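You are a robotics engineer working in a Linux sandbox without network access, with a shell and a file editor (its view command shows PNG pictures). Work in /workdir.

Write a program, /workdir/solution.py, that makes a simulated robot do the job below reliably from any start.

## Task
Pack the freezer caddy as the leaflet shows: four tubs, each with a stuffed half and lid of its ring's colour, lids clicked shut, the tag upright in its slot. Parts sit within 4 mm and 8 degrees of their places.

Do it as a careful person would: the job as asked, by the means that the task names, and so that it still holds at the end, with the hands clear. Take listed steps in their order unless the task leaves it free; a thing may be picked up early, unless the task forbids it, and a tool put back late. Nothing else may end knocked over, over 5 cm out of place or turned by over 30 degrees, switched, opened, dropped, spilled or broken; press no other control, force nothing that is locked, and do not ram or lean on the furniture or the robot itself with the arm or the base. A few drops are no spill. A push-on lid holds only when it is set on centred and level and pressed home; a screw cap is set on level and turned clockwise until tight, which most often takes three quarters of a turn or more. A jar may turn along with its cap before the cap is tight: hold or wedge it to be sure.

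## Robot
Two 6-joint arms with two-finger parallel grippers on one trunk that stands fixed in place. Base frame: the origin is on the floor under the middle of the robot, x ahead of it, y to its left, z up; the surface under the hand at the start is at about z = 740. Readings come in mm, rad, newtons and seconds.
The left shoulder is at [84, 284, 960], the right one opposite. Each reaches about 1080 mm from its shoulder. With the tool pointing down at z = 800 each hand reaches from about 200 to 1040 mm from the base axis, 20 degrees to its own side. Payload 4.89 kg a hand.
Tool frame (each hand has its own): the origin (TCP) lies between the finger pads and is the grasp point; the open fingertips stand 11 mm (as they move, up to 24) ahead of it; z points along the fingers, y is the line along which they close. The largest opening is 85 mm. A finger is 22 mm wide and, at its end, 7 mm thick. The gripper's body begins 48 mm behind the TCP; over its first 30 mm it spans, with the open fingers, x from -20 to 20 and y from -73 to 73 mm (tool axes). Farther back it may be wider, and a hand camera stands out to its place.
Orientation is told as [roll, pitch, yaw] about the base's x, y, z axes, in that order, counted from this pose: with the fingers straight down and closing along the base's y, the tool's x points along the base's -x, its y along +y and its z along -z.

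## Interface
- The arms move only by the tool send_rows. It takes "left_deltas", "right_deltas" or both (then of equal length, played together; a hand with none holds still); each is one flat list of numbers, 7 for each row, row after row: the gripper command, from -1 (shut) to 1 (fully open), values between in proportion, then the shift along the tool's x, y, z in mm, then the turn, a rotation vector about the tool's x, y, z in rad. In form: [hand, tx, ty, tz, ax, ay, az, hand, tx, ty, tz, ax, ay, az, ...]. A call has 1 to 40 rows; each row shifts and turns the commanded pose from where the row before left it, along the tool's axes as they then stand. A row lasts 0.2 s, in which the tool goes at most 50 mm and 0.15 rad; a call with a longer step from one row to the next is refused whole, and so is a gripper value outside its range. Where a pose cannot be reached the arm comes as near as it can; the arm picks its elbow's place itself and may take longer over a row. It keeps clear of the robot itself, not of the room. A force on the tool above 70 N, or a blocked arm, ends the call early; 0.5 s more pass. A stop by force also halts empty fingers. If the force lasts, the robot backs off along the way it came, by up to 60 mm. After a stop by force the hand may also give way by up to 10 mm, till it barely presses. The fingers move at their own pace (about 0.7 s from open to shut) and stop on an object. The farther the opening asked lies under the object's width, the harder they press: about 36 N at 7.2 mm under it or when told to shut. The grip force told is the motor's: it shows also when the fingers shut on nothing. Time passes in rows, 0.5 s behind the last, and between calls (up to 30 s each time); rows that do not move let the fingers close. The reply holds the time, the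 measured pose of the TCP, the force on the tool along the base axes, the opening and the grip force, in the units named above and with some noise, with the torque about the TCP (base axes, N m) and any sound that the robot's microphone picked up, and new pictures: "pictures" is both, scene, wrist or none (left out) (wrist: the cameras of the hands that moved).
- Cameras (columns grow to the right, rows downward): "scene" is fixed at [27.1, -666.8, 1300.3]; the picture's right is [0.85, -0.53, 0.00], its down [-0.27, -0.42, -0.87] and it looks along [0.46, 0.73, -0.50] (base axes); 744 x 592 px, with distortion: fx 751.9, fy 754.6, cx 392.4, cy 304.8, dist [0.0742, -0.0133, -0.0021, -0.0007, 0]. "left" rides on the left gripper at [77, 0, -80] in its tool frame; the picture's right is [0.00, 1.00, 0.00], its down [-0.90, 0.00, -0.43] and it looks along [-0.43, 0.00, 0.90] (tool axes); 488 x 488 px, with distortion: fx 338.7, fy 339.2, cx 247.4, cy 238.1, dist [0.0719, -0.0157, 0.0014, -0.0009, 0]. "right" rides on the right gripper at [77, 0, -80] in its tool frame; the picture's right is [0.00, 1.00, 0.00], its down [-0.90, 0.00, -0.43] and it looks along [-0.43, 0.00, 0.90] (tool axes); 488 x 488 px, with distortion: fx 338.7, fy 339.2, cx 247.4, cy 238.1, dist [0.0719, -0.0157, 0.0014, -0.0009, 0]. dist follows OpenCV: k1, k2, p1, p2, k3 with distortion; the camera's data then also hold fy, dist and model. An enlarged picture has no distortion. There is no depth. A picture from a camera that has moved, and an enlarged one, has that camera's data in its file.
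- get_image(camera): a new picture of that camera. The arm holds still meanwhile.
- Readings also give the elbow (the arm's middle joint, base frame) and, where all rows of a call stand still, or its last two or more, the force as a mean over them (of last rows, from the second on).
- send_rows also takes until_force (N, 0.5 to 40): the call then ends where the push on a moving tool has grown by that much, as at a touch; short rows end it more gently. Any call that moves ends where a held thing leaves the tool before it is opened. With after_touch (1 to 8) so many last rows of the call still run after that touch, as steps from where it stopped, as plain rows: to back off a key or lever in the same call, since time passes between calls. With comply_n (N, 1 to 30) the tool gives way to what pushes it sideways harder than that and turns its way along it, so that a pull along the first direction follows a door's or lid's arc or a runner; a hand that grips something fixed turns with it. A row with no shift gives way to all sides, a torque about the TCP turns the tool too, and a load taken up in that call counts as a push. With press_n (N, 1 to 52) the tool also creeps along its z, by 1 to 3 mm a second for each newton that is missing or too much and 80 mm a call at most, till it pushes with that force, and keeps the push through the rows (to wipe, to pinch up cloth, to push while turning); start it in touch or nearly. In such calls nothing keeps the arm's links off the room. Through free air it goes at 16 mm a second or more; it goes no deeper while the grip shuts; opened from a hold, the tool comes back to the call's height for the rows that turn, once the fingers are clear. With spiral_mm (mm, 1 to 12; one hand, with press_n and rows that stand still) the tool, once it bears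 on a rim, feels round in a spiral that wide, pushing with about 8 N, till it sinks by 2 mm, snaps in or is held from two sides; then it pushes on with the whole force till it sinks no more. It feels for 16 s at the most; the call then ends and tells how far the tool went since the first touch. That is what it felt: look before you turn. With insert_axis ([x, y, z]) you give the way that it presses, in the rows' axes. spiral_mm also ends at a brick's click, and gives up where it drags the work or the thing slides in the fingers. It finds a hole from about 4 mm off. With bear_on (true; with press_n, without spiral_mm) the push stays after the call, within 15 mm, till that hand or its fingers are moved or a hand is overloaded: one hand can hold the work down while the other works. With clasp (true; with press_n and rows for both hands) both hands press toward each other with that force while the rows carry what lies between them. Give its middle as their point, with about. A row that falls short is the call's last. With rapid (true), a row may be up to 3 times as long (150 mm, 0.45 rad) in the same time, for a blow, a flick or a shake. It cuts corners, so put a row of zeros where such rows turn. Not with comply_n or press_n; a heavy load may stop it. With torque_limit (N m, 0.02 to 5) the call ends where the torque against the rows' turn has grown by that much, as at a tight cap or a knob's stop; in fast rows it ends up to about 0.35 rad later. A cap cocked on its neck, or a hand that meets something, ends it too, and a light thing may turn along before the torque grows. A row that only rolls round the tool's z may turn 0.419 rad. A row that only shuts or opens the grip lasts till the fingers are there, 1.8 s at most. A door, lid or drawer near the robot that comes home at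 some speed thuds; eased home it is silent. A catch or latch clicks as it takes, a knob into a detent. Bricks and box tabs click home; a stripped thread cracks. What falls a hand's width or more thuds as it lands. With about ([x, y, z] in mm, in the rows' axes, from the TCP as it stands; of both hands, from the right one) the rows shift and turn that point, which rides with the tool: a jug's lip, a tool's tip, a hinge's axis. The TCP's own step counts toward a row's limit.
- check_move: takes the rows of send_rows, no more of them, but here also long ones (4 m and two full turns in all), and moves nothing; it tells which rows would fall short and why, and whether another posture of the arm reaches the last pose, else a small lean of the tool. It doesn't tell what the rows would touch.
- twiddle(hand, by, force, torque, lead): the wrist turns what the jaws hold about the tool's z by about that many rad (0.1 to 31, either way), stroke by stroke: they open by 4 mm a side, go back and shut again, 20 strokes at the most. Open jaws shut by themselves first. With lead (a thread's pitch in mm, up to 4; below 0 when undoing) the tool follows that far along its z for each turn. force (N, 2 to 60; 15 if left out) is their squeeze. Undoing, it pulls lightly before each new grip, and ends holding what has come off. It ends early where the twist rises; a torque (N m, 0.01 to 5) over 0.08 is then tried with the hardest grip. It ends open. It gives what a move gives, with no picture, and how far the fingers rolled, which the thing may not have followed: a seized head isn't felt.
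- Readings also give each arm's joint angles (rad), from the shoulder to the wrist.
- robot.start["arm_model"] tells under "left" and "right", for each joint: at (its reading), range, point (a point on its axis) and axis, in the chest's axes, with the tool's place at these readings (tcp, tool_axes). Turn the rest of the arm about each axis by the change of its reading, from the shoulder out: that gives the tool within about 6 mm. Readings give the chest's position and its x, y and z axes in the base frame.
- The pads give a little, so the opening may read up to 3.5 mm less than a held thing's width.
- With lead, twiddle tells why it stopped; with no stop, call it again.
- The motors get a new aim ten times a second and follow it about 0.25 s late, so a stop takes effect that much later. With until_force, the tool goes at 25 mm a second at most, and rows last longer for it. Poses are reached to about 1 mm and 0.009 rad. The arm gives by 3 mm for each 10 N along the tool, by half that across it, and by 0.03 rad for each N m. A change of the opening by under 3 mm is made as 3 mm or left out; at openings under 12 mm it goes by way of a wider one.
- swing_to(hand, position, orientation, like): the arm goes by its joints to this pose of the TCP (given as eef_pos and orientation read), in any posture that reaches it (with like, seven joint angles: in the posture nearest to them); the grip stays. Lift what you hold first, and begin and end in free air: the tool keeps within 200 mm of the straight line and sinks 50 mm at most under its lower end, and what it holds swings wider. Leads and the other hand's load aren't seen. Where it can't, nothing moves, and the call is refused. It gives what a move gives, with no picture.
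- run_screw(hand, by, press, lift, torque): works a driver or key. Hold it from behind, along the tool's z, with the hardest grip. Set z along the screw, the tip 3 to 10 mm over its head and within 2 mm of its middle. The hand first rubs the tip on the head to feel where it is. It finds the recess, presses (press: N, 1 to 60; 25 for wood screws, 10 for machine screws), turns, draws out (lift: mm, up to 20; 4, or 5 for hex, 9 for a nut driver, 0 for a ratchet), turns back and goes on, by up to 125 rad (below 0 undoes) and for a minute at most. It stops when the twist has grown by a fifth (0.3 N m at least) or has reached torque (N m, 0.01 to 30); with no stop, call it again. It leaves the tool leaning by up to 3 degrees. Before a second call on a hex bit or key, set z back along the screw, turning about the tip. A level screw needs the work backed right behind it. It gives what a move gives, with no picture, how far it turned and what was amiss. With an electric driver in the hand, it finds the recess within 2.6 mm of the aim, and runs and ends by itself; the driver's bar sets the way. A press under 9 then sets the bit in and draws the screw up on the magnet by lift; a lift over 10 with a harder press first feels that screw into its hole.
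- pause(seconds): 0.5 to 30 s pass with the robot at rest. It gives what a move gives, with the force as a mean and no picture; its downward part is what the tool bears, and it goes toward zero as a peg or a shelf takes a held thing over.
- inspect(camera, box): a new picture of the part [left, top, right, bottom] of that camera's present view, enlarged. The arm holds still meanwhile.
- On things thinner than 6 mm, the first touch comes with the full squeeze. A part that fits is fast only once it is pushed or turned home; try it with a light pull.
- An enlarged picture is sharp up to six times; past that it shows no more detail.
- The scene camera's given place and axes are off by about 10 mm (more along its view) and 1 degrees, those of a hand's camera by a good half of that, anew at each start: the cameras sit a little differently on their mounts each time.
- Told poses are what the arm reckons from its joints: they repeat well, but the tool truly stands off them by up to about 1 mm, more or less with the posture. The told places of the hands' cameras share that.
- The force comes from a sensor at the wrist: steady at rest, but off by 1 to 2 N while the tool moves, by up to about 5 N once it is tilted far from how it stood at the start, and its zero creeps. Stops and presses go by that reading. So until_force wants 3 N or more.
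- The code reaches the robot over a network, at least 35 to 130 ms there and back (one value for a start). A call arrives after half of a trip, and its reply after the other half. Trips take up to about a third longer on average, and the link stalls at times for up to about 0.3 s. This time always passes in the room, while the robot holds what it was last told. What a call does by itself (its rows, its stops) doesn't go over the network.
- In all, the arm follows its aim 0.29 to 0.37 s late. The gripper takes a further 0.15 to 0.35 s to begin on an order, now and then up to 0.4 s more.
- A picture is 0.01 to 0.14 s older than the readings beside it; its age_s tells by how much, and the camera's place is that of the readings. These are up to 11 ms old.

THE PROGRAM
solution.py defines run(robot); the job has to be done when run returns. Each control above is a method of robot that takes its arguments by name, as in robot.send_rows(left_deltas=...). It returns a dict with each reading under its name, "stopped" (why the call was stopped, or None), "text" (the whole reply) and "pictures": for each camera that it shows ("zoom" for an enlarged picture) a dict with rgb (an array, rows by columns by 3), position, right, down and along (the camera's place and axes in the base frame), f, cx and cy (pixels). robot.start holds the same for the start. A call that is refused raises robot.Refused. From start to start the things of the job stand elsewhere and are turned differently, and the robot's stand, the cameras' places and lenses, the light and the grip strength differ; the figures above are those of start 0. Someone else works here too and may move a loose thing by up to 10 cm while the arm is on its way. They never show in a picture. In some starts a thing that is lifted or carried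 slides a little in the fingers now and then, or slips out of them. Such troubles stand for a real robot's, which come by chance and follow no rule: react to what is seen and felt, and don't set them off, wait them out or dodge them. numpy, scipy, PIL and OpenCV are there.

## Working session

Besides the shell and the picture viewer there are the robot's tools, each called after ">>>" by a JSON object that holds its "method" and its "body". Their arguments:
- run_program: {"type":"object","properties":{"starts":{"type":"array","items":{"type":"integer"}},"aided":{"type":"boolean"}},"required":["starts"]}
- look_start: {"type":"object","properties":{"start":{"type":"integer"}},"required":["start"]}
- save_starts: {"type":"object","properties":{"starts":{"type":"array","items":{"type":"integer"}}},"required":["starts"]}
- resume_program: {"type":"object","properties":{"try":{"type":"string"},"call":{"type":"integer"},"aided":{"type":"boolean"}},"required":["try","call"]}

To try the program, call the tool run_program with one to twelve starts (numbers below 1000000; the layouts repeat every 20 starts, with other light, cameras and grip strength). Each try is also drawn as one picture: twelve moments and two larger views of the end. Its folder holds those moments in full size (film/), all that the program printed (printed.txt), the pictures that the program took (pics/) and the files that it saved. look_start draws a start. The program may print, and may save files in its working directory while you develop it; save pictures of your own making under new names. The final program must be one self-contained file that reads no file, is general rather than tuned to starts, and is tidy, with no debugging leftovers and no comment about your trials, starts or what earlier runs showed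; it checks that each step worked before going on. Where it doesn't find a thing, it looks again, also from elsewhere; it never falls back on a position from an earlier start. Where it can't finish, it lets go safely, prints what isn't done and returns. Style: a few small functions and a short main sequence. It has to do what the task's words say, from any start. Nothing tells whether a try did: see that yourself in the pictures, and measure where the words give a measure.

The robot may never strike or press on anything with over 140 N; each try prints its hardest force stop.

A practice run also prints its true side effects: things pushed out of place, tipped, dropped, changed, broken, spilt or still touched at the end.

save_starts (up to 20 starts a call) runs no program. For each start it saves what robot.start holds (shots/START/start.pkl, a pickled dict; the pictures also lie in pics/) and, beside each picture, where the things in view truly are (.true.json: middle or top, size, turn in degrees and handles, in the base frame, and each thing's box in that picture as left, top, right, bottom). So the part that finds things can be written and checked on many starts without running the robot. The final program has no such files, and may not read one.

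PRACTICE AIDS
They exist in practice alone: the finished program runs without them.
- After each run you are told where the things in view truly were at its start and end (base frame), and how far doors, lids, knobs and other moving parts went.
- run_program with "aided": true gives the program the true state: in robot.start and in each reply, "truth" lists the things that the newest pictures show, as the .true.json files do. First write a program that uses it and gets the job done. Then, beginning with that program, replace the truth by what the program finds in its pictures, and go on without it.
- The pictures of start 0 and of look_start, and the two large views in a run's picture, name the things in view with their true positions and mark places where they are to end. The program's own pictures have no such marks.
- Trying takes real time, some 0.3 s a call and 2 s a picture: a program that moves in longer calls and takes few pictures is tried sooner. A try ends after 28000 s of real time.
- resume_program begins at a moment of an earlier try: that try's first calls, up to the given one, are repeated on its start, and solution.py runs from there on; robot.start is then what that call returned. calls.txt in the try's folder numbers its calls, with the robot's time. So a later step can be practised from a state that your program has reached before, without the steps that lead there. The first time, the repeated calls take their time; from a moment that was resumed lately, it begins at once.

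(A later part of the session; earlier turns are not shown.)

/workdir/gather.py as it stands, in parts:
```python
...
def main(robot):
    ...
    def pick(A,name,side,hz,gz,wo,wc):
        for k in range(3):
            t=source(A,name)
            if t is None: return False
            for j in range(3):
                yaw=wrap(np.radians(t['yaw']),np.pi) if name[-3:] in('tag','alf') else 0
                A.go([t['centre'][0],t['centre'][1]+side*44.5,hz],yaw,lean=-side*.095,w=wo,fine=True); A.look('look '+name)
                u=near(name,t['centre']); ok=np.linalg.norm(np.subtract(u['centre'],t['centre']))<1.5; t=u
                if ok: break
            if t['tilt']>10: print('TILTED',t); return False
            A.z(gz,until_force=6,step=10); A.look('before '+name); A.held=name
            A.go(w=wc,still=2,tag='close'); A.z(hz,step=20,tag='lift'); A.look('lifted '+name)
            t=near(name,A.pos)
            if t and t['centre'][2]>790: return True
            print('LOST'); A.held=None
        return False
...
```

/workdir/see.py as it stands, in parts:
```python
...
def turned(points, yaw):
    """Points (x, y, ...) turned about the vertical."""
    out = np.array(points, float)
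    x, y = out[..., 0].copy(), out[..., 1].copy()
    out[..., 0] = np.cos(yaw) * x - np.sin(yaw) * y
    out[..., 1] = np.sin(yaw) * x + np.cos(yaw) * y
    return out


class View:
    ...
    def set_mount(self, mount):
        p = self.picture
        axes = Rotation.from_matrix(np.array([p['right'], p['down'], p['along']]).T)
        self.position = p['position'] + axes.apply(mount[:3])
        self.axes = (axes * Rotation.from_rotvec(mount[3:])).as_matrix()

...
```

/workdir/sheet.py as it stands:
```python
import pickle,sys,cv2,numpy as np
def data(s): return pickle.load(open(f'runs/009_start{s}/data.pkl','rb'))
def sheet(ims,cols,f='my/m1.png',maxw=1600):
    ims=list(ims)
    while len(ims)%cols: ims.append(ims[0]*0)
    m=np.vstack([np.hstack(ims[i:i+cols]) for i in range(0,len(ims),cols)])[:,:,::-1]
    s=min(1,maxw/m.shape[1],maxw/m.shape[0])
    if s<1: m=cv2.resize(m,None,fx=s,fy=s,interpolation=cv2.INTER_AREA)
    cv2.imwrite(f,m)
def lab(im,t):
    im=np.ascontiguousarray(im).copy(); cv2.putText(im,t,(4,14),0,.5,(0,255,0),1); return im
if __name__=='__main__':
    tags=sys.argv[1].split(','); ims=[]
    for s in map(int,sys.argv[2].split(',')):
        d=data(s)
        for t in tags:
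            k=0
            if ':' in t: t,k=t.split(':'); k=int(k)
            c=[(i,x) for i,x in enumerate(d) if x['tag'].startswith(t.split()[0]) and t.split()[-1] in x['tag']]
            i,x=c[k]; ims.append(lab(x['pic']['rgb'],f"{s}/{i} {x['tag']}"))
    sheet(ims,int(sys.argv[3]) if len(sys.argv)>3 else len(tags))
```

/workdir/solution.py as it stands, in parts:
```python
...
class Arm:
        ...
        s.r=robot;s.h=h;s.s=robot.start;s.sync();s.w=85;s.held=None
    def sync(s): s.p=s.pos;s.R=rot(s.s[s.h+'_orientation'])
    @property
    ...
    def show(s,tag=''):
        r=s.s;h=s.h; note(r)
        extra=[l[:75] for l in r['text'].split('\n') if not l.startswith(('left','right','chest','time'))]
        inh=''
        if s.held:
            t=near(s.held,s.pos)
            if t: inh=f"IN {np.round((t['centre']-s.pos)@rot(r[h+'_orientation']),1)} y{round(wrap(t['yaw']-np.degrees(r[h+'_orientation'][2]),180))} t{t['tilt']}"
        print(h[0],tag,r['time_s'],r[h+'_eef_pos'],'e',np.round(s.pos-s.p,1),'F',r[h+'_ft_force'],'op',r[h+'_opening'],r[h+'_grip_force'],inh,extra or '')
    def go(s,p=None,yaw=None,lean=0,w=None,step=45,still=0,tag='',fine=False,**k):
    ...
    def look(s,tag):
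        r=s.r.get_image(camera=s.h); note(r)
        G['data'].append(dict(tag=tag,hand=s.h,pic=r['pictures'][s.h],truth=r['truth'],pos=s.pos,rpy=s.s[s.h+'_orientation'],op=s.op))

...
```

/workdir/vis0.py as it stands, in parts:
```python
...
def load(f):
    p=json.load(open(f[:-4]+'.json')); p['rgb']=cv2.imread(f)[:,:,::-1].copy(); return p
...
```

```bash
cd /workdir; cat > main.py <<'E'
"""Pack the freezer caddy: the tag, four tubs, four stuffed halves, four lids.

Things are found in the hand cameras' pictures by matching outlines of known size. Units are mm,
rad and N. A pose is (x, y, z, yaw) of a thing's top outline in the base frame.
"""
from dataclasses import dataclass

import cv2
import numpy as np
from scipy.optimize import least_squares
from scipy.spatial.transform import Rotation

UP = np.array([0.0, 0.0, 1.0])
FINGERS_DOWN = Rotation.from_matrix(np.diag([-1.0, 1.0, -1.0]))
PLATE_Z = 766.0     # top of the caddy
CARRY_Z = 905.0     # at this height a held thing clears all that lies on the table
LOOKOUT_Z = 1120.0  # at this height the hand also clears the leaflet

# Places on the caddy, from the middle of its four rings.
WELLS = np.array([[-55.0, 54.0], [55.0, 54.0], [-55.0, -54.0], [55.0, -54.0]])
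SLOT = np.array([0.0, -125.0])

# Where a hand stands to look: for the caddy in the base frame, else from the caddy's middle.
CADDY_LOOKOUTS = [(450, 0), (450, 200), (450, -200), (650, 0), (330, 0)]
TRAY_LOOKOUTS = [(-80, 330), (40, 270), (-160, 400), (-100, 150)]
CALIBRATION_VIEWS = [(-20, -90, 1000, 0), (-20, 90, 1000, 0), (0, 25, 950, -1.5),
                     (-20, 0, 900, 0), (0, -25, 950, 1.5)]


class Trouble(Exception):
    """A step cannot go on."""


def turned(points, yaw):
    """Points (x, y, ...) turned about the vertical."""
    out = np.array(points, float)
    x, y = out[..., 0].copy(), out[..., 1].copy()
    out[..., 0] = np.cos(yaw) * x - np.sin(yaw) * y
    out[..., 1] = np.sin(yaw) * x + np.cos(yaw) * y
    return out


def nearest_turn(yaw, wanted, period=np.pi):
    """Of all turns alike to yaw, the one nearest to the wanted one."""
    return yaw + period * np.round((wanted - yaw) / period)


def apart(a, b):
    """Distance in plan."""
    return np.hypot(a[0] - b[0], a[1] - b[1])


# ---------------------------------------------------------------------------------------- seeing

class View:
    """A hand camera's picture; mount corrects the camera's told place and axes."""

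    def __init__(self, picture, mount):
        self.picture = picture
        self.rgb = cv2.GaussianBlur(picture['rgb'].astype(np.float32), (0, 0), 0.7)
        red, green, blue = np.moveaxis(self.rgb, -1, 0)
        self.warmth = (red - blue) / (red + green + blue + 20)
        self.light = np.log(red + green + 20)
        self.set_mount(mount)

    def set_mount(self, mount):
        told = self.picture
        axes = Rotation.from_matrix(np.array([told['right'], told['down'], told['along']]).T)
        self.position = told['position'] + axes.apply(mount[:3])
        self.axes = (axes * Rotation.from_rotvec(mount[3:])).as_matrix()

    def sample(self, image, points):
        """The image's values at a grid of base-frame points; NaN outside the picture."""
        lens = self.picture
        k1, k2, p1, p2, _ = lens['dist']
        local = (points - self.position) @ self.axes
        x, y = local[..., 0] / local[..., 2], local[..., 1] / local[..., 2]
        r2 = np.minimum(x * x + y * y, 2)
        radial = 1 + k1 * r2 + k2 * r2 * r2
        u = lens['f'] * (x * radial + 2 * p1 * x * y + p2 * (r2 + 2 * x * x)) + lens['cx']
        v = lens['fy'] * (y * radial + p1 * (r2 + 2 * y * y) + 2 * p2 * x * y) + lens['cy']
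        return cv2.remap(image, u.astype(np.float32), v.astype(np.float32), cv2.INTER_LINEAR,
                         borderValue=(np.nan,) * 4)


def oval(a, b, z=0.0, power=2.0, count=60, centre=(0, 0), hole=False):
    """Edge points (x, y, z, normal x, normal y) of an oval; normals point out of the material."""
    angle = np.linspace(0, 2 * np.pi, count, endpoint=False)
    normals = np.c_[np.cos(angle), np.sin(angle)]
    dual = power / (power - 1)
    share = np.abs(normals * (a, b)) ** dual
    xy = np.sign(normals) * (a, b) * (share / share.sum(1, keepdims=True)) ** (1 / power)
    return np.c_[xy + centre, np.full(count, z), -normals if hole else normals]


def band(inner, outer, **options):
    """Edge points of a flat ring."""
    return np.r_[oval(outer, outer, **options), oval(inner, inner, hole=True, **options)]


def bar(length, width):
    """Edge points of a thin strip along x."""
    sides = [(x, side * width / 2, 0, 0, side) for side in (-1, 1)
             for x in np.linspace(-0.47, 0.47, 24) * length]
    ends = [(end * length / 2, y, 0, end, 0) for end in (-1, 1)
            for y in np.linspace(-0.2, 0.2, 12) * width]
    return np.array(sides + ends)


class Shape:
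    """An outline within which a picture's channel is higher, by about contrast, than without.

    levels: its edge points at one or more heights; turns: the yaws that look different;
    facing: edges that face the camera by more than this slope merge with a wall and are left out.
    """

    def __init__(self, levels, channel, contrast, turns=(0.0,), facing=np.inf):
        self.levels = np.array(levels)
        self.channel, self.contrast, self.turns, self.facing = channel, contrast, turns, facing

    def outline(self, view, pose):
        """The edge points that the camera sees outermost, and their normals."""
        points = turned(self.levels[..., :3], pose[3]) + pose[:3]
        normals = turned(np.pad(self.levels[0, :, 3:], ((0, 0), (0, 1))), pose[3])
        rays = points - view.position
        slopes = (rays * normals).sum(-1) / -rays[..., 2]
        clear = slopes[0] > -self.facing
        return points[slopes.argmax(0), np.arange(len(normals))][clear], normals[clear]

    def step(self, view, points, across):
        """The channel's drop across points, as a share of the expected contrast."""
        image = getattr(view, self.channel)
        drop = view.sample(image, points - across) - view.sample(image, points + across)
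        return drop / self.contrast

    def match(self, view, pose, shifts):
        """For each shift of the pose, how well the picture shows the outline there (0 to 1)."""
        points, normals = self.outline(view, pose)
        step = np.clip(self.step(view, points + shifts[:, None], 1.4 * normals), -1, 1)
        return np.nansum(step, 1) / np.maximum(np.isfinite(step).sum(1), len(points) / 3)

    def edges(self, view, pose, reach):
        """The outline's points that have an edge within reach, their normals, the edges' offsets."""
        points, normals = self.outline(view, pose)
        offsets = np.arange(-reach, reach + 0.01, 0.2)
        lines = points[:, None] + normals[:, None] * offsets[:, None]
        step = np.nan_to_num(self.step(view, lines, normals[:, None]))
        best = step.argmax(1)
        seen = (step.max(1) > 0.4) & (best > 0) & (best < len(offsets) - 1)
        return points[seen], normals[seen], offsets[best[seen]]

    def fit(self, view, pose, reach=6, free_z=False):
        """The pose near the given one that fits the picture best, and how well it fits."""
        pose = np.array(pose, float)
        shifts = np.mgrid[-reach:reach + 1, -reach:reach + 1, :1].reshape(3, -1).T
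        merit = self.match(view, pose, shifts) - 0.003 * np.linalg.norm(shifts, axis=1)
        pose[:3] += shifts[merit.argmax()]
        for span in (4, 3, 1.6):
            points, normals, offsets = self.edges(view, pose, span)
            rays, arms = points - view.position, points - pose[:3]
            rise = (rays * normals).sum(1) / -rays[:, 2] * free_z
            spin = arms[:, 0] * normals[:, 1] - arms[:, 1] * normals[:, 0]
            effect, change = np.c_[normals[:, :2], rise, spin], np.zeros(4)
            for scale in (span / 2, span / 4, 0.5, 0.5):
                weighted = effect.T / (1 + ((effect @ change - offsets) / scale) ** 2)
                damping = np.diag([0.05, 0.05, 0.05, 5])
                change = np.linalg.solve(weighted @ effect + damping, weighted @ offsets)
            pose += change
        return pose, self.match(view, pose, np.zeros((1, 3)))[0]

    def search(self, view, z, least, half=300, cell=1.5):
        """Rough poses, best first, at which the outline shows at height z below the camera."""
        marks = self.levels[0, ::2]
        size, pad = int(2 * half / cell), int(np.hypot(*marks[:, :2].T).max() / cell) + 4
        axis = (np.arange(size + 2 * pad) - pad) * cell - half
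        x, y = view.position[0] + 140 + axis, view.position[1] + axis
        grid = np.stack(np.meshgrid(x, y, z, indexing='ij'), -1)[:, :, 0]
        plan = view.sample(getattr(view, self.channel), grid) / self.contrast

        def shifted(point):
            i, j = np.rint(point / cell).astype(int) + pad
            return plan[i:i + size, j:j + size]

        scores = np.zeros((len(self.turns), size, size), np.float32)
        for score, yaw in zip(scores, self.turns):
            for point, across in zip(turned(marks[:, :2], yaw), 2 * turned(marks[:, 3:], yaw)):
                step = shifted(point - across) - shifted(point + across)
                score += np.nan_to_num(np.clip(step, -1, 1)) / len(marks)
        best, poses = scores.max(0), []
        while best.max() > least:
            i, j = np.unravel_index(best.argmax(), best.shape)
            poses.append(np.r_[grid[i + pad, j + pad], self.turns[scores[:, i, j].argmax()]])
            cv2.circle(best, (int(j), int(i)), int(40 / cell), 0, -1)
        return poses


RING = Shape([band(46.8, 52.2)], 'warmth', 0.2)
RINGS = Shape([np.concatenate([band(46.8, 52.2, count=24, centre=well) for well in WELLS])],
              'warmth', 0.2, np.radians(np.arange(0, 90, 2.5)))


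def colour_of(view, shape, pose):
    """'red' or 'orange', from just inside the outline."""
    points, normals = shape.outline(view, pose)
    red, green, blue = np.nanmedian(view.sample(view.rgb, (points - 2 * normals)[None])[0], 0)
    return 'orange' if green - blue > 0.25 * (red - blue) else 'red'


def stands_free(view, pose):
    """Whether the same ground lies on both sides of a strip, unlike at a tray's edge."""
    flanks = np.stack(np.meshgrid(np.linspace(-30, 30, 13), (-18, 18), 0), -1)[:, :, 0]
    left, right = np.median(view.sample(view.warmth, pose[:3] + turned(flanks, pose[3])), 1)
    return abs(left - right) < 0.1


def slot_turn(view, pose):
    """Of the four yaws that fit the rings, the one that has the white tab around the slot."""
    tab = np.stack(np.meshgrid(np.linspace(-40, 40, 17), SLOT[1] + (-9, -6, 5, 7)[:], 0), -1)[:, :, 0]
    yaws = pose[3] + np.arange(4) * np.pi / 2
    light = [np.median(np.nan_to_num(view.sample(view.light, pose[:3] + turned(tab, yaw))))
             for yaw in yaws]
    return yaws[np.argmax(light)]


def fit_mount(views, caddy):
    """The camera's mount, the caddy's pose and the misfit, from several views of the rings."""
    mount = np.zeros(6)
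    for reach in (14, 4):
        sightings = []
        for view in views:
            view.set_mount(mount)
            pose, score = RINGS.fit(view, caddy, reach)
            points, normals, offsets = RINGS.edges(view, pose, 2)
            if score < 0.3:
                return mount, caddy, np.inf
            rays = (points + normals * offsets[:, None] - view.position) @ view.axes
            sightings.append((rays, turned(points - pose[:3], -pose[3]), turned(normals, -pose[3])))

        def misses(x):
            out = []
            for view, (rays, marks, normals), blur in zip(views, sightings, x[9:]):
                view.set_mount(x[:6])
                rays = rays @ view.axes.T
                hits = view.position + rays * (PLATE_Z - view.position[2]) / rays[:, 2:]
                hits = turned(hits - (x[6], x[7], PLATE_Z), -x[8])
                out.append(((hits - marks) * normals).sum(1) - blur)
            return np.concatenate(out)

        guess = np.r_[mount, caddy[[0, 1, 3]], np.zeros(len(views))]
        best = least_squares(misses, guess, loss='soft_l1', f_scale=0.5, x_scale='jac')
        mount, caddy = best.x[:6], np.array([best.x[6], best.x[7], PLATE_Z, best.x[8]])
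    return mount, caddy, best.fun.std()


# ----------------------------------------------------------------------------------------- parts

@dataclass(eq=False)
class Part:
    name: str
    shape: Shape
    least: float     # search score from which it counts as found
    tray_z: float    # height of its outline where it is supplied
    seat_z: float    # and in its place
    grip_z: float    # height of the TCP over the outline
    clear: float     # height over its seat at which it is lined up
    wide: float      # opening to take it from a tray
    narrow: float    # opening within the caddy
    shut: float      # opening asked to hold it
    held: tuple      # range of the opening while it is held
    touch: float     # force that ends a move down
    slack: float     # how far it may be seen from where it should be
    wall: float = 0  # a tub is pinched by its wall, this far from its axis
    lean: float = 0  # with the hand leaning as the wall does

    def hand(self, pose, yaw, side):
        """Position and angles of the hand that holds the part at pose, on the given side."""
        position = pose[:3] + turned((0, side * self.wall, self.grip_z), yaw)
        return position, np.array([-side * self.lean, 0, yaw])


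TAG = Part('tag', Shape([bar(70, 3)], 'light', 0.6, np.radians(np.arange(-90, 90, 4)), 0.15),
           least=0.45, tray_z=800, seat_z=804, grip_z=1, clear=26,
           wide=25, narrow=20, shut=0, held=(1.5, 6), touch=7, slack=10)
TUB = Part('tub', Shape([band(43.5, 46.5, count=48)], 'light', 0.06),
           least=0.65, tray_z=795.2, seat_z=796.2, grip_z=4.8, clear=30,
           wide=24, narrow=16, shut=0, held=(1.8, 9), touch=5, slack=5, wall=44, lean=0.095)
HALF = Part('half', Shape([np.r_[oval(31.6, 25.3, power=2.4), oval(26.8, 20.8, power=2.3, hole=True)]],
                          'warmth', 0.15, np.radians(np.arange(-90, 90, 15)), 0.2),
            least=0.45, tray_z=773, seat_z=778, grip_z=13, clear=55,
            wide=66, narrow=53, shut=49, held=(48, 55), touch=3, slack=3)
LID = Part('lid', Shape([oval(50.2, 50.2, z, count=72) for z in (0, -7.5)], 'warmth', 0.15),
           least=0.62, tray_z=752.8, seat_z=798.8, grip_z=27.2, clear=22,
           wide=50, narrow=45, shut=0, held=(20, 27), touch=4, slack=5)


def spot_parts(view, part, colour=None):
    """Poses of the parts of one kind, and colour if given, that a lookout's picture shows."""
    poses = part.shape.search(view, part.tray_z, part.least)
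    return [part.shape.fit(view, pose, 2)[0] for pose in poses
            if (colour is None or colour_of(view, part.shape, pose) == colour)
            and (part is not TAG or stands_free(view, pose))]


def roomy_turn(tub, side, others):
    """The hand's yaw that leaves the finger outside a tub room from the things around it."""
    def room(yaw):
        finger = tub[:2] + turned((0, side * 70), yaw)
        gaps = [apart(finger, other) - 47 for other in others if apart(tub, other) > 30]
        return min(gaps + [18]) - 3 * abs(yaw)
    return max(np.linspace(-1.5, 1.5, 13), key=room)


# ---------------------------------------------------------------------------------------- moving

class Arm:
    """One arm with its gripper and camera. Every move starts from the measured pose."""

    def __init__(self, robot, name, side):
        self.robot, self.name, self.side = robot, name, side
        self.reply, self.width = robot.start, 85
        self.mount = np.zeros(6)
        self.caddy = None  # each arm reckons a little differently, so each has its own

    def read(self, what):
        return np.array(self.reply[f'{self.name}_{what}'])

    @property
    def position(self):
        return self.read('eef_pos')

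    def rows(self, position, angles, step):
        """Rows along a straight line to a pose, and a still one to settle."""
        way, was = position - self.position, self.read('orientation')
        count = int(max(np.linalg.norm(way) / step, np.linalg.norm(angles - was) / 0.13)) + 1
        frames = Rotation.from_euler('xyz', np.linspace(was, angles, count + 1)) * FINGERS_DOWN
        back = frames[:-1].inv()
        rows = np.zeros((count + 1, 7))
        rows[:, 0] = self.width / 42.5 - 1
        rows[:-1, 1:] = np.c_[back.apply(way / count), (back * frames[1:]).as_rotvec()]
        return {f'{self.name}_deltas': rows.ravel().tolist()}

    def play(self, position, angles, step=45, **options):
        """Make one move; tell whether a touch ended it."""
        self.reply = self.robot.send_rows(**self.rows(position, angles, step), **options)
        stop = self.reply['stopped']
        touched = bool(stop) and 'left the tool' not in stop
        if touched and 'until_force' not in options:
            raise Trouble(stop)
        return touched

    def go(self, position, angles=(0, 0, 0), within=5.0):
        """Move through free air, correcting what is left over; tell whether it got about there."""
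        position, angles = np.array(position, float), np.array(angles, float)
        for _ in range(4):
            self.play(position, angles)
            miss = np.linalg.norm((self.position - position) * (1, 1, 0.4))
            if miss < within:
                break
        return miss < within + 2

    def shift(self, height, step=45, **options):
        """Move straight up or down."""
        return self.play(self.position + height * UP, self.read('orientation'), step, **options)

    def rise(self, z=CARRY_Z):
        for _ in range(2):
            if self.position[2] < z - 5:
                self.shift(z - self.position[2], 25)

    def lower(self, z, force):
        """Go down gently to z or to a touch; tell whether it touched."""
        drop = z - self.position[2]
        return self.shift(drop, max(5, -drop / 38), until_force=force)

    def grip(self, width):
        self.width = width
        self.shift(0)
        if self.reply['stopped']:
            self.shift(0)

    def holds(self, part):
        """Whether the fingers are on the part; a doubtful reading is taken again."""
        for _ in range(2):
            if part.held[0] < self.read('opening') < part.held[1] and self.read('grip_force') > 1.5:
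                return True
            self.reply = self.robot.pause(seconds=0.6)
        return False

    def let_go(self, width):
        self.grip(width)
        self.shift(25, 8)
        self.rise(self.position[2] + 40)

    def reaches(self, position, angles):
        return 'fall short' not in self.robot.check_move(**self.rows(position, angles, 200))['text']

    def look(self):
        return View(self.robot.get_image(camera=self.name)['pictures'][self.name], self.mount)


# --------------------------------------------------------------------------------------- packing

class Packer:
    """Works with one arm at a time while the other waits high over its own side."""

    def __init__(self, robot):
        self.arm, self.idle = Arm(robot, 'right', -1), Arm(robot, 'left', 1)
        self.colours = []

    def park(self, arm):
        x, y = (430, 50) if arm.caddy is None else arm.caddy[:2]
        arm.rise()
        arm.go((x + 20, y + 400 * arm.side, LOOKOUT_Z + 60))

    def change_arms(self):
        self.park(self.arm)
        self.arm, self.idle = self.idle, self.arm

    def find_caddy(self):
        """Search for the rings, then confirm them from straight above."""
        arm = self.arm
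        arm.rise()
        known = [] if arm.caddy is None else [arm.caddy[:2] - (40, 0)]
        for stand in known + CADDY_LOOKOUTS:
            for _ in range(3):
                arm.go((*stand, LOOKOUT_Z - 50))
                view = arm.look()
                poses = RINGS.search(view, PLATE_Z, 0.22, cell=2)
                if not poses:
                    break
                if apart(poses[0], np.add(stand, (40, 0))) < 30:
                    pose = RINGS.fit(view, poses[0])[0]
                    pose[3] = (nearest_turn(pose[3], arm.caddy[3], np.pi / 2) if known
                               else slot_turn(view, pose))
                    arm.caddy = self.idle.caddy = pose
                    return view
                stand = poses[0][:2] - (40, 0)
        raise Trouble('the caddy is not to be seen')

    def calibrate(self):
        """Learn how the working arm's camera sits, from views of the caddy's rings."""
        arm = self.arm
        for _ in range(3):
            views = []
            for x, y, z, yaw in CALIBRATION_VIEWS:
                arm.go((arm.caddy[0] + x, arm.caddy[1] + y, z), (0, 0, yaw))
                views.append(arm.look())
            mount, caddy, misfit = fit_mount(views, arm.caddy)
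            if misfit < 0.6:
                arm.mount, arm.caddy = mount, caddy
                return
            print('The views of the caddy disagree; looking again.')
            self.find_caddy()
        raise Trouble(f'the {arm.name} camera could not be calibrated')

    def survey(self):
        """Find the caddy, read its rings' colours and calibrate both cameras."""
        for arm in (self.arm, self.idle):
            arm.rise(LOOKOUT_Z)
        self.park(self.idle)
        view = self.find_caddy()
        self.colours = [colour_of(view, RING, self.seat(TUB, well) - (0, 0, TUB.seat_z - PLATE_Z, 0))
                        for well in WELLS]
        self.change_arms()
        self.calibrate()
        self.change_arms()
        self.calibrate()

    def seat(self, part, spot):
        """The pose that a part is to have at a spot on the caddy."""
        caddy = self.arm.caddy
        return np.r_[caddy[:2] + turned(spot, caddy[3]), part.seat_z, caddy[3]]

    def find(self, part, colour, avoid):
        """A loose part's pose and the picture that shows it, searching both sides of the caddy."""
        for x, y in TRAY_LOOKOUTS:
            for turn in range(2):
                if turn:
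                    self.change_arms()
                arm = self.arm
                arm.rise()
                arm.go((arm.caddy[0] + x, arm.caddy[1] + y * arm.side, LOOKOUT_Z))
                view = arm.look()
                poses = [pose for pose in spot_parts(view, part, colour) if apart(pose, arm.caddy) > 135]
                if poses:
                    return min(poses, key=lambda pose: sum(apart(pose, p) < 8 for p in avoid)), view
        raise Trouble(f'no loose {part.name} is to be seen')

    def pick(self, part, pose, yaw, side, width):
        """Take the part near pose; give the hand's pose at the grip, or None."""
        if not self.arm.reaches(*part.hand(pose, yaw, side)):
            self.change_arms()
        arm = self.arm
        arm.width = width
        position, angles = part.hand(pose, yaw, side)
        arm.go(position + 65 * UP, angles)
        pose, score = part.shape.fit(arm.look(), pose)
        if score < 0.45:
            return None
        if part in (TAG, HALF):
            yaw = nearest_turn(pose[3], yaw)
        position, angles = part.hand(pose, yaw, side)
        if not arm.go(position + 35 * UP, angles, 0.6) or arm.lower(position[2], part.touch + 1):
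            return None
        seen, score = part.shape.fit(arm.look(), pose)
        if score < 0.25 or apart(seen, pose) > part.slack or arm.position[2] > position[2] + 4:
            return None
        arm.grip(part.shut)
        arm.rise(position[2] + 65)
        return (position, angles) if arm.holds(part) else None

    def aim(self, part, spot, side):
        """Look past the held part at its place; give the pose to set it at and the hand's yaw."""
        arm = self.arm
        arm.rise()
        for _ in range(3):
            goal = self.seat(part, spot)
            yaw = nearest_turn(goal[3], -arm.side * np.pi / 2) if part in (TAG, HALF) else 0
            position, angles = part.hand(goal, yaw, side)
            arm.go((*position[:2] + turned((55, 0), yaw), CARRY_Z), angles)
            if part in (TAG, TUB):
                caddy, score = RINGS.fit(arm.look(), arm.caddy)
                if score > 0.33:
                    arm.caddy = caddy
                    goal = self.seat(part, spot)
                    return goal, nearest_turn(goal[3], yaw) if part is TAG else yaw
            else:
                tub, score = TUB.shape.fit(arm.look(), self.seat(TUB, spot))
                if score > 0.38:
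                    goal[:2] = tub[:2] + np.clip(goal[:2] - tub[:2], -0.7, 0.7)
                    return goal, yaw
            print(f'The place for the {part.name} is not where it was; looking again.')
            self.find_caddy()
        raise Trouble(f'the place for the {part.name} is not to be seen')

    def line_up(self, part, goal, yaw, side):
        """Hold the part just over goal, allowing for how it sits in the fingers."""
        arm = self.arm
        over = goal + (0, 0, part.clear, 0)
        position, angles = part.hand(over, yaw, side)
        arm.go((*position[:2], CARRY_Z - 25), angles)
        for _ in range(4):
            if not arm.go(position, angles, 0.6) or not arm.holds(part):
                return False
            if part in (TAG, TUB):
                return True
            seen, score = part.shape.fit(arm.look(), over, free_z=True)
            error = over - seen
            if score < 0.3 or apart(seen, arm.position) > part.slack + 1:
                return False
            if part is LID:
                error[3] = 0
            if np.hypot(*error[:2]) < 0.8 and abs(error[2]) < 2 and abs(error[3]) < 0.03:
                break
            position, angles = arm.position + error[:3], angles + error[3] * UP
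        return True

    def set_in(self, part):
        """Lower the lined-up part; tell whether it went home."""
        arm = self.arm
        home = arm.position[2] - part.clear
        for _ in range(2):
            if not arm.lower(home - 8, part.touch):
                return False
            if arm.position[2] < home + 4:
                return self.press(part)
        return False

    def press(self, part):
        """Push the tag flat on the slot's floor, or a lid until it clicks."""
        pushed, clicked = 0, False
        while pushed < {TAG: 6, LID: 20}.get(part, 0) and not clicked:
            self.arm.shift(-3.5)
            pushed += 3.5
            clicked = any(sound in self.arm.reply['text'] for sound in ('snap', 'click'))
        if pushed:
            self.arm.shift(pushed - 1.5)
        return clicked or part is not LID

    def place(self, part, spot, side):
        """Bring the held part home and let go of it; tell whether that worked."""
        arm = self.arm
        for along in (0, 3, -3, 6, -6, 9, -9) if part is TAG else (0, 0, 0):
            goal, yaw = self.aim(part, spot, side)
            goal[:2] += turned((along, 0), goal[3])
            if not self.line_up(part, goal, yaw, side):
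                return False
            if self.set_in(part):
                arm.let_go(part.narrow)
                return True
            print(f'The {part.name} did not go home; trying again.')
        return False

    def put_back(self, part, position, angles):
        """Set a held part down where it was taken."""
        arm = self.arm
        arm.rise()
        arm.go((*position[:2], CARRY_Z), angles)
        arm.go(position + 45 * UP, angles, 0.6)
        arm.lower(position[2] - 10, part.touch)
        arm.let_go(part.narrow)

    def examine(self, part, spot, side):
        """The pose of the part that lies at a spot, or None."""
        arm, goal = self.arm, self.seat(part, spot)
        yaw = nearest_turn(goal[3], -arm.side * np.pi / 2) if part in (TAG, HALF) else 0
        position, angles = part.hand(goal, yaw, side)
        for forward in (10, 50):
            arm.rise(CARRY_Z - 15)
            arm.go((*position[:2] + turned((forward, 0), yaw), CARRY_Z - 10), angles)
            pose, score = part.shape.fit(arm.look(), goal, 9)
            if score > 0.42:
                return pose
        return None

    def take(self, part, colour, side, tried):
        """Find a loose part and pick it up; give the hand's pose at the grip, or None."""
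        pose, view = self.find(part, colour, tried)
        tried.append(pose)
        yaw = nearest_turn(pose[3], 0) if part in (TAG, HALF) else 0
        if part is TUB:
            yaw = roomy_turn(pose, side, spot_parts(view, TUB) + spot_parts(view, HALF))
        return self.pick(part, pose, yaw, side, part.wide)

    def fill(self, part, spot, colour):
        """Get one part to its spot, mending what goes wrong on the way."""
        side = np.sign(turned(spot, self.arm.caddy[3])[1])
        there, tried = None, []
        for _ in range(7):
            if there is None:
                grip = self.take(part, colour, side, tried)
                if grip is None:
                    print(f'Missed the {part.name}; looking again.')
                    continue
            else:
                grip = self.pick(part, there, self.arm.read('orientation')[2], side, part.narrow)
            try:
                home = grip is not None and self.place(part, spot, side)
            finally:
                if self.arm.width == part.shut and self.arm.holds(part):
                    self.put_back(part, *grip)
            there, goal = self.examine(part, spot, side), self.seat(part, spot)
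            if there is not None and apart(there, goal) < part.slack:
                if (home or part is not LID) and (part is not HALF or abs(there[3] - goal[3]) < 0.09):
                    return
            print(f'The {part.name} is not in its place yet; trying again.')
        raise Trouble(f'the {part.name} could not be placed')


def run(robot):
    packer = Packer(robot)
    steps = [(TAG, None)] + [(part, well) for part in (TUB, HALF, LID) for well in range(4)]
    undone, spoilt = list(steps), set()
    try:
        packer.survey()
        for part, well in steps:
            if well in spoilt:
                continue
            spot = SLOT if part is TAG else WELLS[well]
            try:
                packer.fill(part, spot, packer.colours[well] if part in (HALF, LID) else None)
                undone.remove((part, well))
            except Trouble as why:
                print(f'Giving up on one {part.name}: {why}.')
                spoilt.add(well)
        packer.park(packer.arm)
    except (Trouble, robot.Refused) as why:
        print(f'Stopping: {why}.')
    for part, well in undone:
        print(f'Not done: {part.name}' + ('' if well is None else f' of well {well + 1}'))
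    if not undone:
        print('The caddy is packed.')
E
sed -i 's/SLOT\[1\] + (-9, -6, 5, 7)\[:\]/SLOT[1] + np.array([-9, -6, 5, 7])/' main.py
cat > dbg.py <<'E'


# ---- development logging
import sys as _sys, pickle as _pickle
_LOG = open('log.txt', 'w'); _DATA = []; _N = [0]
def _l(*a): print(*a, file=_LOG, flush=True)
def _r(x, n=1): return np.round(np.array(x, float), n).tolist()
def _who():
    f = _sys._getframe(2); names = []
    while f and f.f_code.co_name not in ('run', '_run'):
        if f.f_code.co_name in Packer.__dict__ or f.f_code.co_name in ('grip', 'lower', 'let_go', 'rise'): names.append(f.f_code.co_name)
        f = f.f_back
    return '<'.join(names[:2])
_play = Arm.play
def _p(self, position, angles, step=45, **o):
    try: return _play(self, position, angles, step, **o)
    finally:
        r = self.reply
        extra = [l[:70] for l in r['text'].split('\n') if l.startswith(('stopped', 'heard')) or 'short' in l]
        _l(self.name[0], r['time_s'], _who(), _r(self.position), _r(self.read('orientation'), 3), 'e', _r(self.position - position), 'F', r[self.name + '_ft_force'], 'op', r[self.name + '_opening'], r[self.name + '_grip_force'], extra or '')
Arm.play = _p
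_look = Arm.look
def _k(self):
    v = _look(self); _DATA.append(dict(tag=_who(), hand=self.name, pic=v.picture, mount=self.mount, pos=self.position, rpy=self.read('orientation'), caddy=self.caddy, fits=[])); return v
Arm.look = _k
_fit = Shape.fit
def _f(self, view, pose, reach=6, free_z=False):
    p, s = _fit(self, view, pose, reach, free_z)
    if _sys._getframe(1).f_code.co_name != 'fit_mount':
        n = next((q.name for q in (TAG, TUB, HALF, LID) if q.shape is self), 'caddy')
        _l('    FIT', len(_DATA) - 1, _who(), n, _r(p[:3]), round(np.degrees(p[3]), 1), 'd', _r((p - pose)[:3]), round(np.degrees(p[3] - pose[3]), 1), 'q', round(float(s), 2))
        _DATA[-1]['fits'].append((n, p, s))
    return p, s
Shape.fit = _f
_fm = fit_mount
def fit_mount(views, caddy):
    m, c, e = _fm(views, caddy); _l('    MOUNT', _r(m[:3]), _r(np.degrees(m[3:]), 2), _r(c[:2]), round(np.degrees(c[3]), 2), round(e, 2)); return m, c, e
_print = print
def print(*a, **k):
    _print(*a, **k)
    if 'file' not in k: _print('>>>', *a, file=_LOG, flush=True)
_run = run
def run(robot):
    try: _run(robot)
    finally: _pickle.dump(_DATA, open('data.pkl', 'wb'))
E
cat main.py dbg.py > solution.py
cat > ev8.py <<'E'
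import pickle,numpy as np,time
from main import *
from sheet import data
M=pickle.load(open('my/mounts.pkl','rb'))
for s in (0,1,3,4,13,14):
    d=data(s); v=View(d[1]['pic'],np.zeros(6)); t0=time.time()
    p=RINGS.search(v,PLATE_Z,.22,cell=2)[0]; p=RINGS.fit(v,p)[0]; p[3]=slot_turn(v,p)
    print(s,np.round(p[:2]),np.round(np.degrees(p[3])),np.round(np.degrees(M[s,'right'][1][3])),[colour_of(v,RING,np.r_[p[:2]+turned(w,p[3]),PLATE_Z,0]) for w in WELLS],round(time.time()-t0,1))
    m,c,e=fit_mount([View(x['pic'],np.zeros(6)) for x in d[:5]],p); print('  ',np.round(m[:3]-M[s,'right'][0][:3],2),round(e,2))
    for i in (5,10):
        v=View(d[i]['pic'],M[s,d[i]['hand']][0]); t0=time.time()
        print('  ',{(q.name,col):[np.round(p[:2]).astype(int).tolist() for p in spot_parts(v,q,col) if apart(p,c)>135] for q,col in((TAG,None),(TUB,None),(HALF,'red'),(HALF,'orange'),(LID,'red'),(LID,'orange'))},round(time.time()-t0,1))
E
python3 ev8.py
```

```text
0 [473. 124.] 92.0 92.0 ['red', 'orange', 'orange', 'red'] 0.7
   [ 0.  0. -0.] 0.22
   {('tag', None): [[385, -180], [680, 84]], ('tub', None): [], ('half', 'red'): [[364, -260]], ('half', 'orange'): [[378, -105]], ('lid', 'red'): [[602, -109], [607, -233]], ('lid', 'orange'): [[483, -114], [488, -238]]} 1.1
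   {('tag', None): [[686, 167], [692, 278]], ('tub', None): [[448, 382], [458, 505], [584, 369], [592, 521]], ('half', 'red'): [[355, 530]], ('half', 'orange'): [[343, 373]], ('lid', 'red'): [], ('lid', 'orange'): []} 1.0
1 [615. -31.] 274.0 -85.0 ['red', 'orange', 'orange', 'red'] 0.6
   [-0.01 -0.05  0.04] 0.28
   {('tag', None): [[485, -328]], ('tub', None): [], ('half', 'red'): [[486, -402]], ('half', 'orange'): [[476, -253]], ('lid', 'red'): [[701, -253], [708, -376]], ('lid', 'orange'): [[581, -260], [589, -384]]} 1.1
   {('tag', None): [], ('tub', None): [[560, 199], [561, 323], [680, 198], [681, 322]], ('half', 'red'): [[457, 340]], ('half', 'orange'): [[455, 182]], ('lid', 'red'): [], ('lid', 'orange'): []} 1.1
3 [597. 124.] 94.0 94.0 ['red', 'orange', 'orange', 'red'] 0.6
   [ 1.48  6.7  -9.8 ] inf
   {('tag', None): [[481, -187]], ('tub', None): [], ('half', 'red'): [[483, -261]], ('half', 'orange'): [[471, -113]], ('lid', 'red'): [[705, -230], [695, -106]], ('lid', 'orange'): [[576, -117], [586, -240]]} 1.0
   {('tag', None): [], ('tub', None): [[532, 490], [552, 368], [651, 510], [671, 387]], ('half', 'red'): [[426, 489]], ('half', 'orange'): [[452, 334]], ('lid', 'red'): [], ('lid', 'orange'): []} 1.1
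4 [462.  24.] 275.0 -86.0 ['red', 'orange', 'orange', 'red'] 0.6
   [0.14 0.05 0.01] 0.24
   {('tag', None): [[334, -277]], ('tub', None): [], ('half', 'red'): [[312, -329]], ('half', 'orange'): [[325, -203]], ('lid', 'red'): [[549, -202], [557, -325]], ('lid', 'orange'): [[430, -209], [437, -333]]} 1.0
   {('tag', None): [], ('tub', None): [[392, 386], [406, 263], [511, 400], [526, 276]], ('half', 'red'): [[287, 390]], ('half', 'orange'): [[304, 234]], ('lid', 'red'): [], ('lid', 'orange'): []} 1.1
13 [533.  57.] 270.0 -89.0 ['red', 'orange', 'orange', 'red'] 0.6
   [ 0.03 -0.01  0.02] 0.3
   {('tag', None): [[430, -277], [382, -357]], ('tub', None): [], ('half', 'red'): [[415, -369]], ('half', 'orange'): [[425, -202]], ('lid', 'red'): [[658, -324], [649, -200]], ('lid', 'orange'): [[529, -208], [538, -332]]} 1.0
   {('tag', None): [], ('tub', None): [[514, 406], [515, 282], [634, 407], [636, 283]], ('half', 'red'): [[410, 421]], ('half', 'orange'): [[412, 264]], ('lid', 'red'): [], ('lid', 'orange'): []} 1.0
14 [543.  57.] 79.0 80.0 ['red', 'orange', 'orange', 'red'] 0.7
   [-0.01  0.02  0.02] 0.23
   {('tag', None): [[486, -235]], ('tub', None): [], ('half', 'red'): [[469, -341]], ('half', 'orange'): [[482, -160]], ('lid', 'red'): [[705, -170], [707, -293]], ('lid', 'orange'): [[585, -171], [588, -295]]} 1.0
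   {('tag', None): [], ('tub', None): [[541, 422], [543, 298], [661, 424], [678, 272]], ('half', 'red'): [[437, 437]], ('half', 'orange'): [[440, 280]], ('lid', 'red'): [], ('lid', 'orange'): []} 1.0
```

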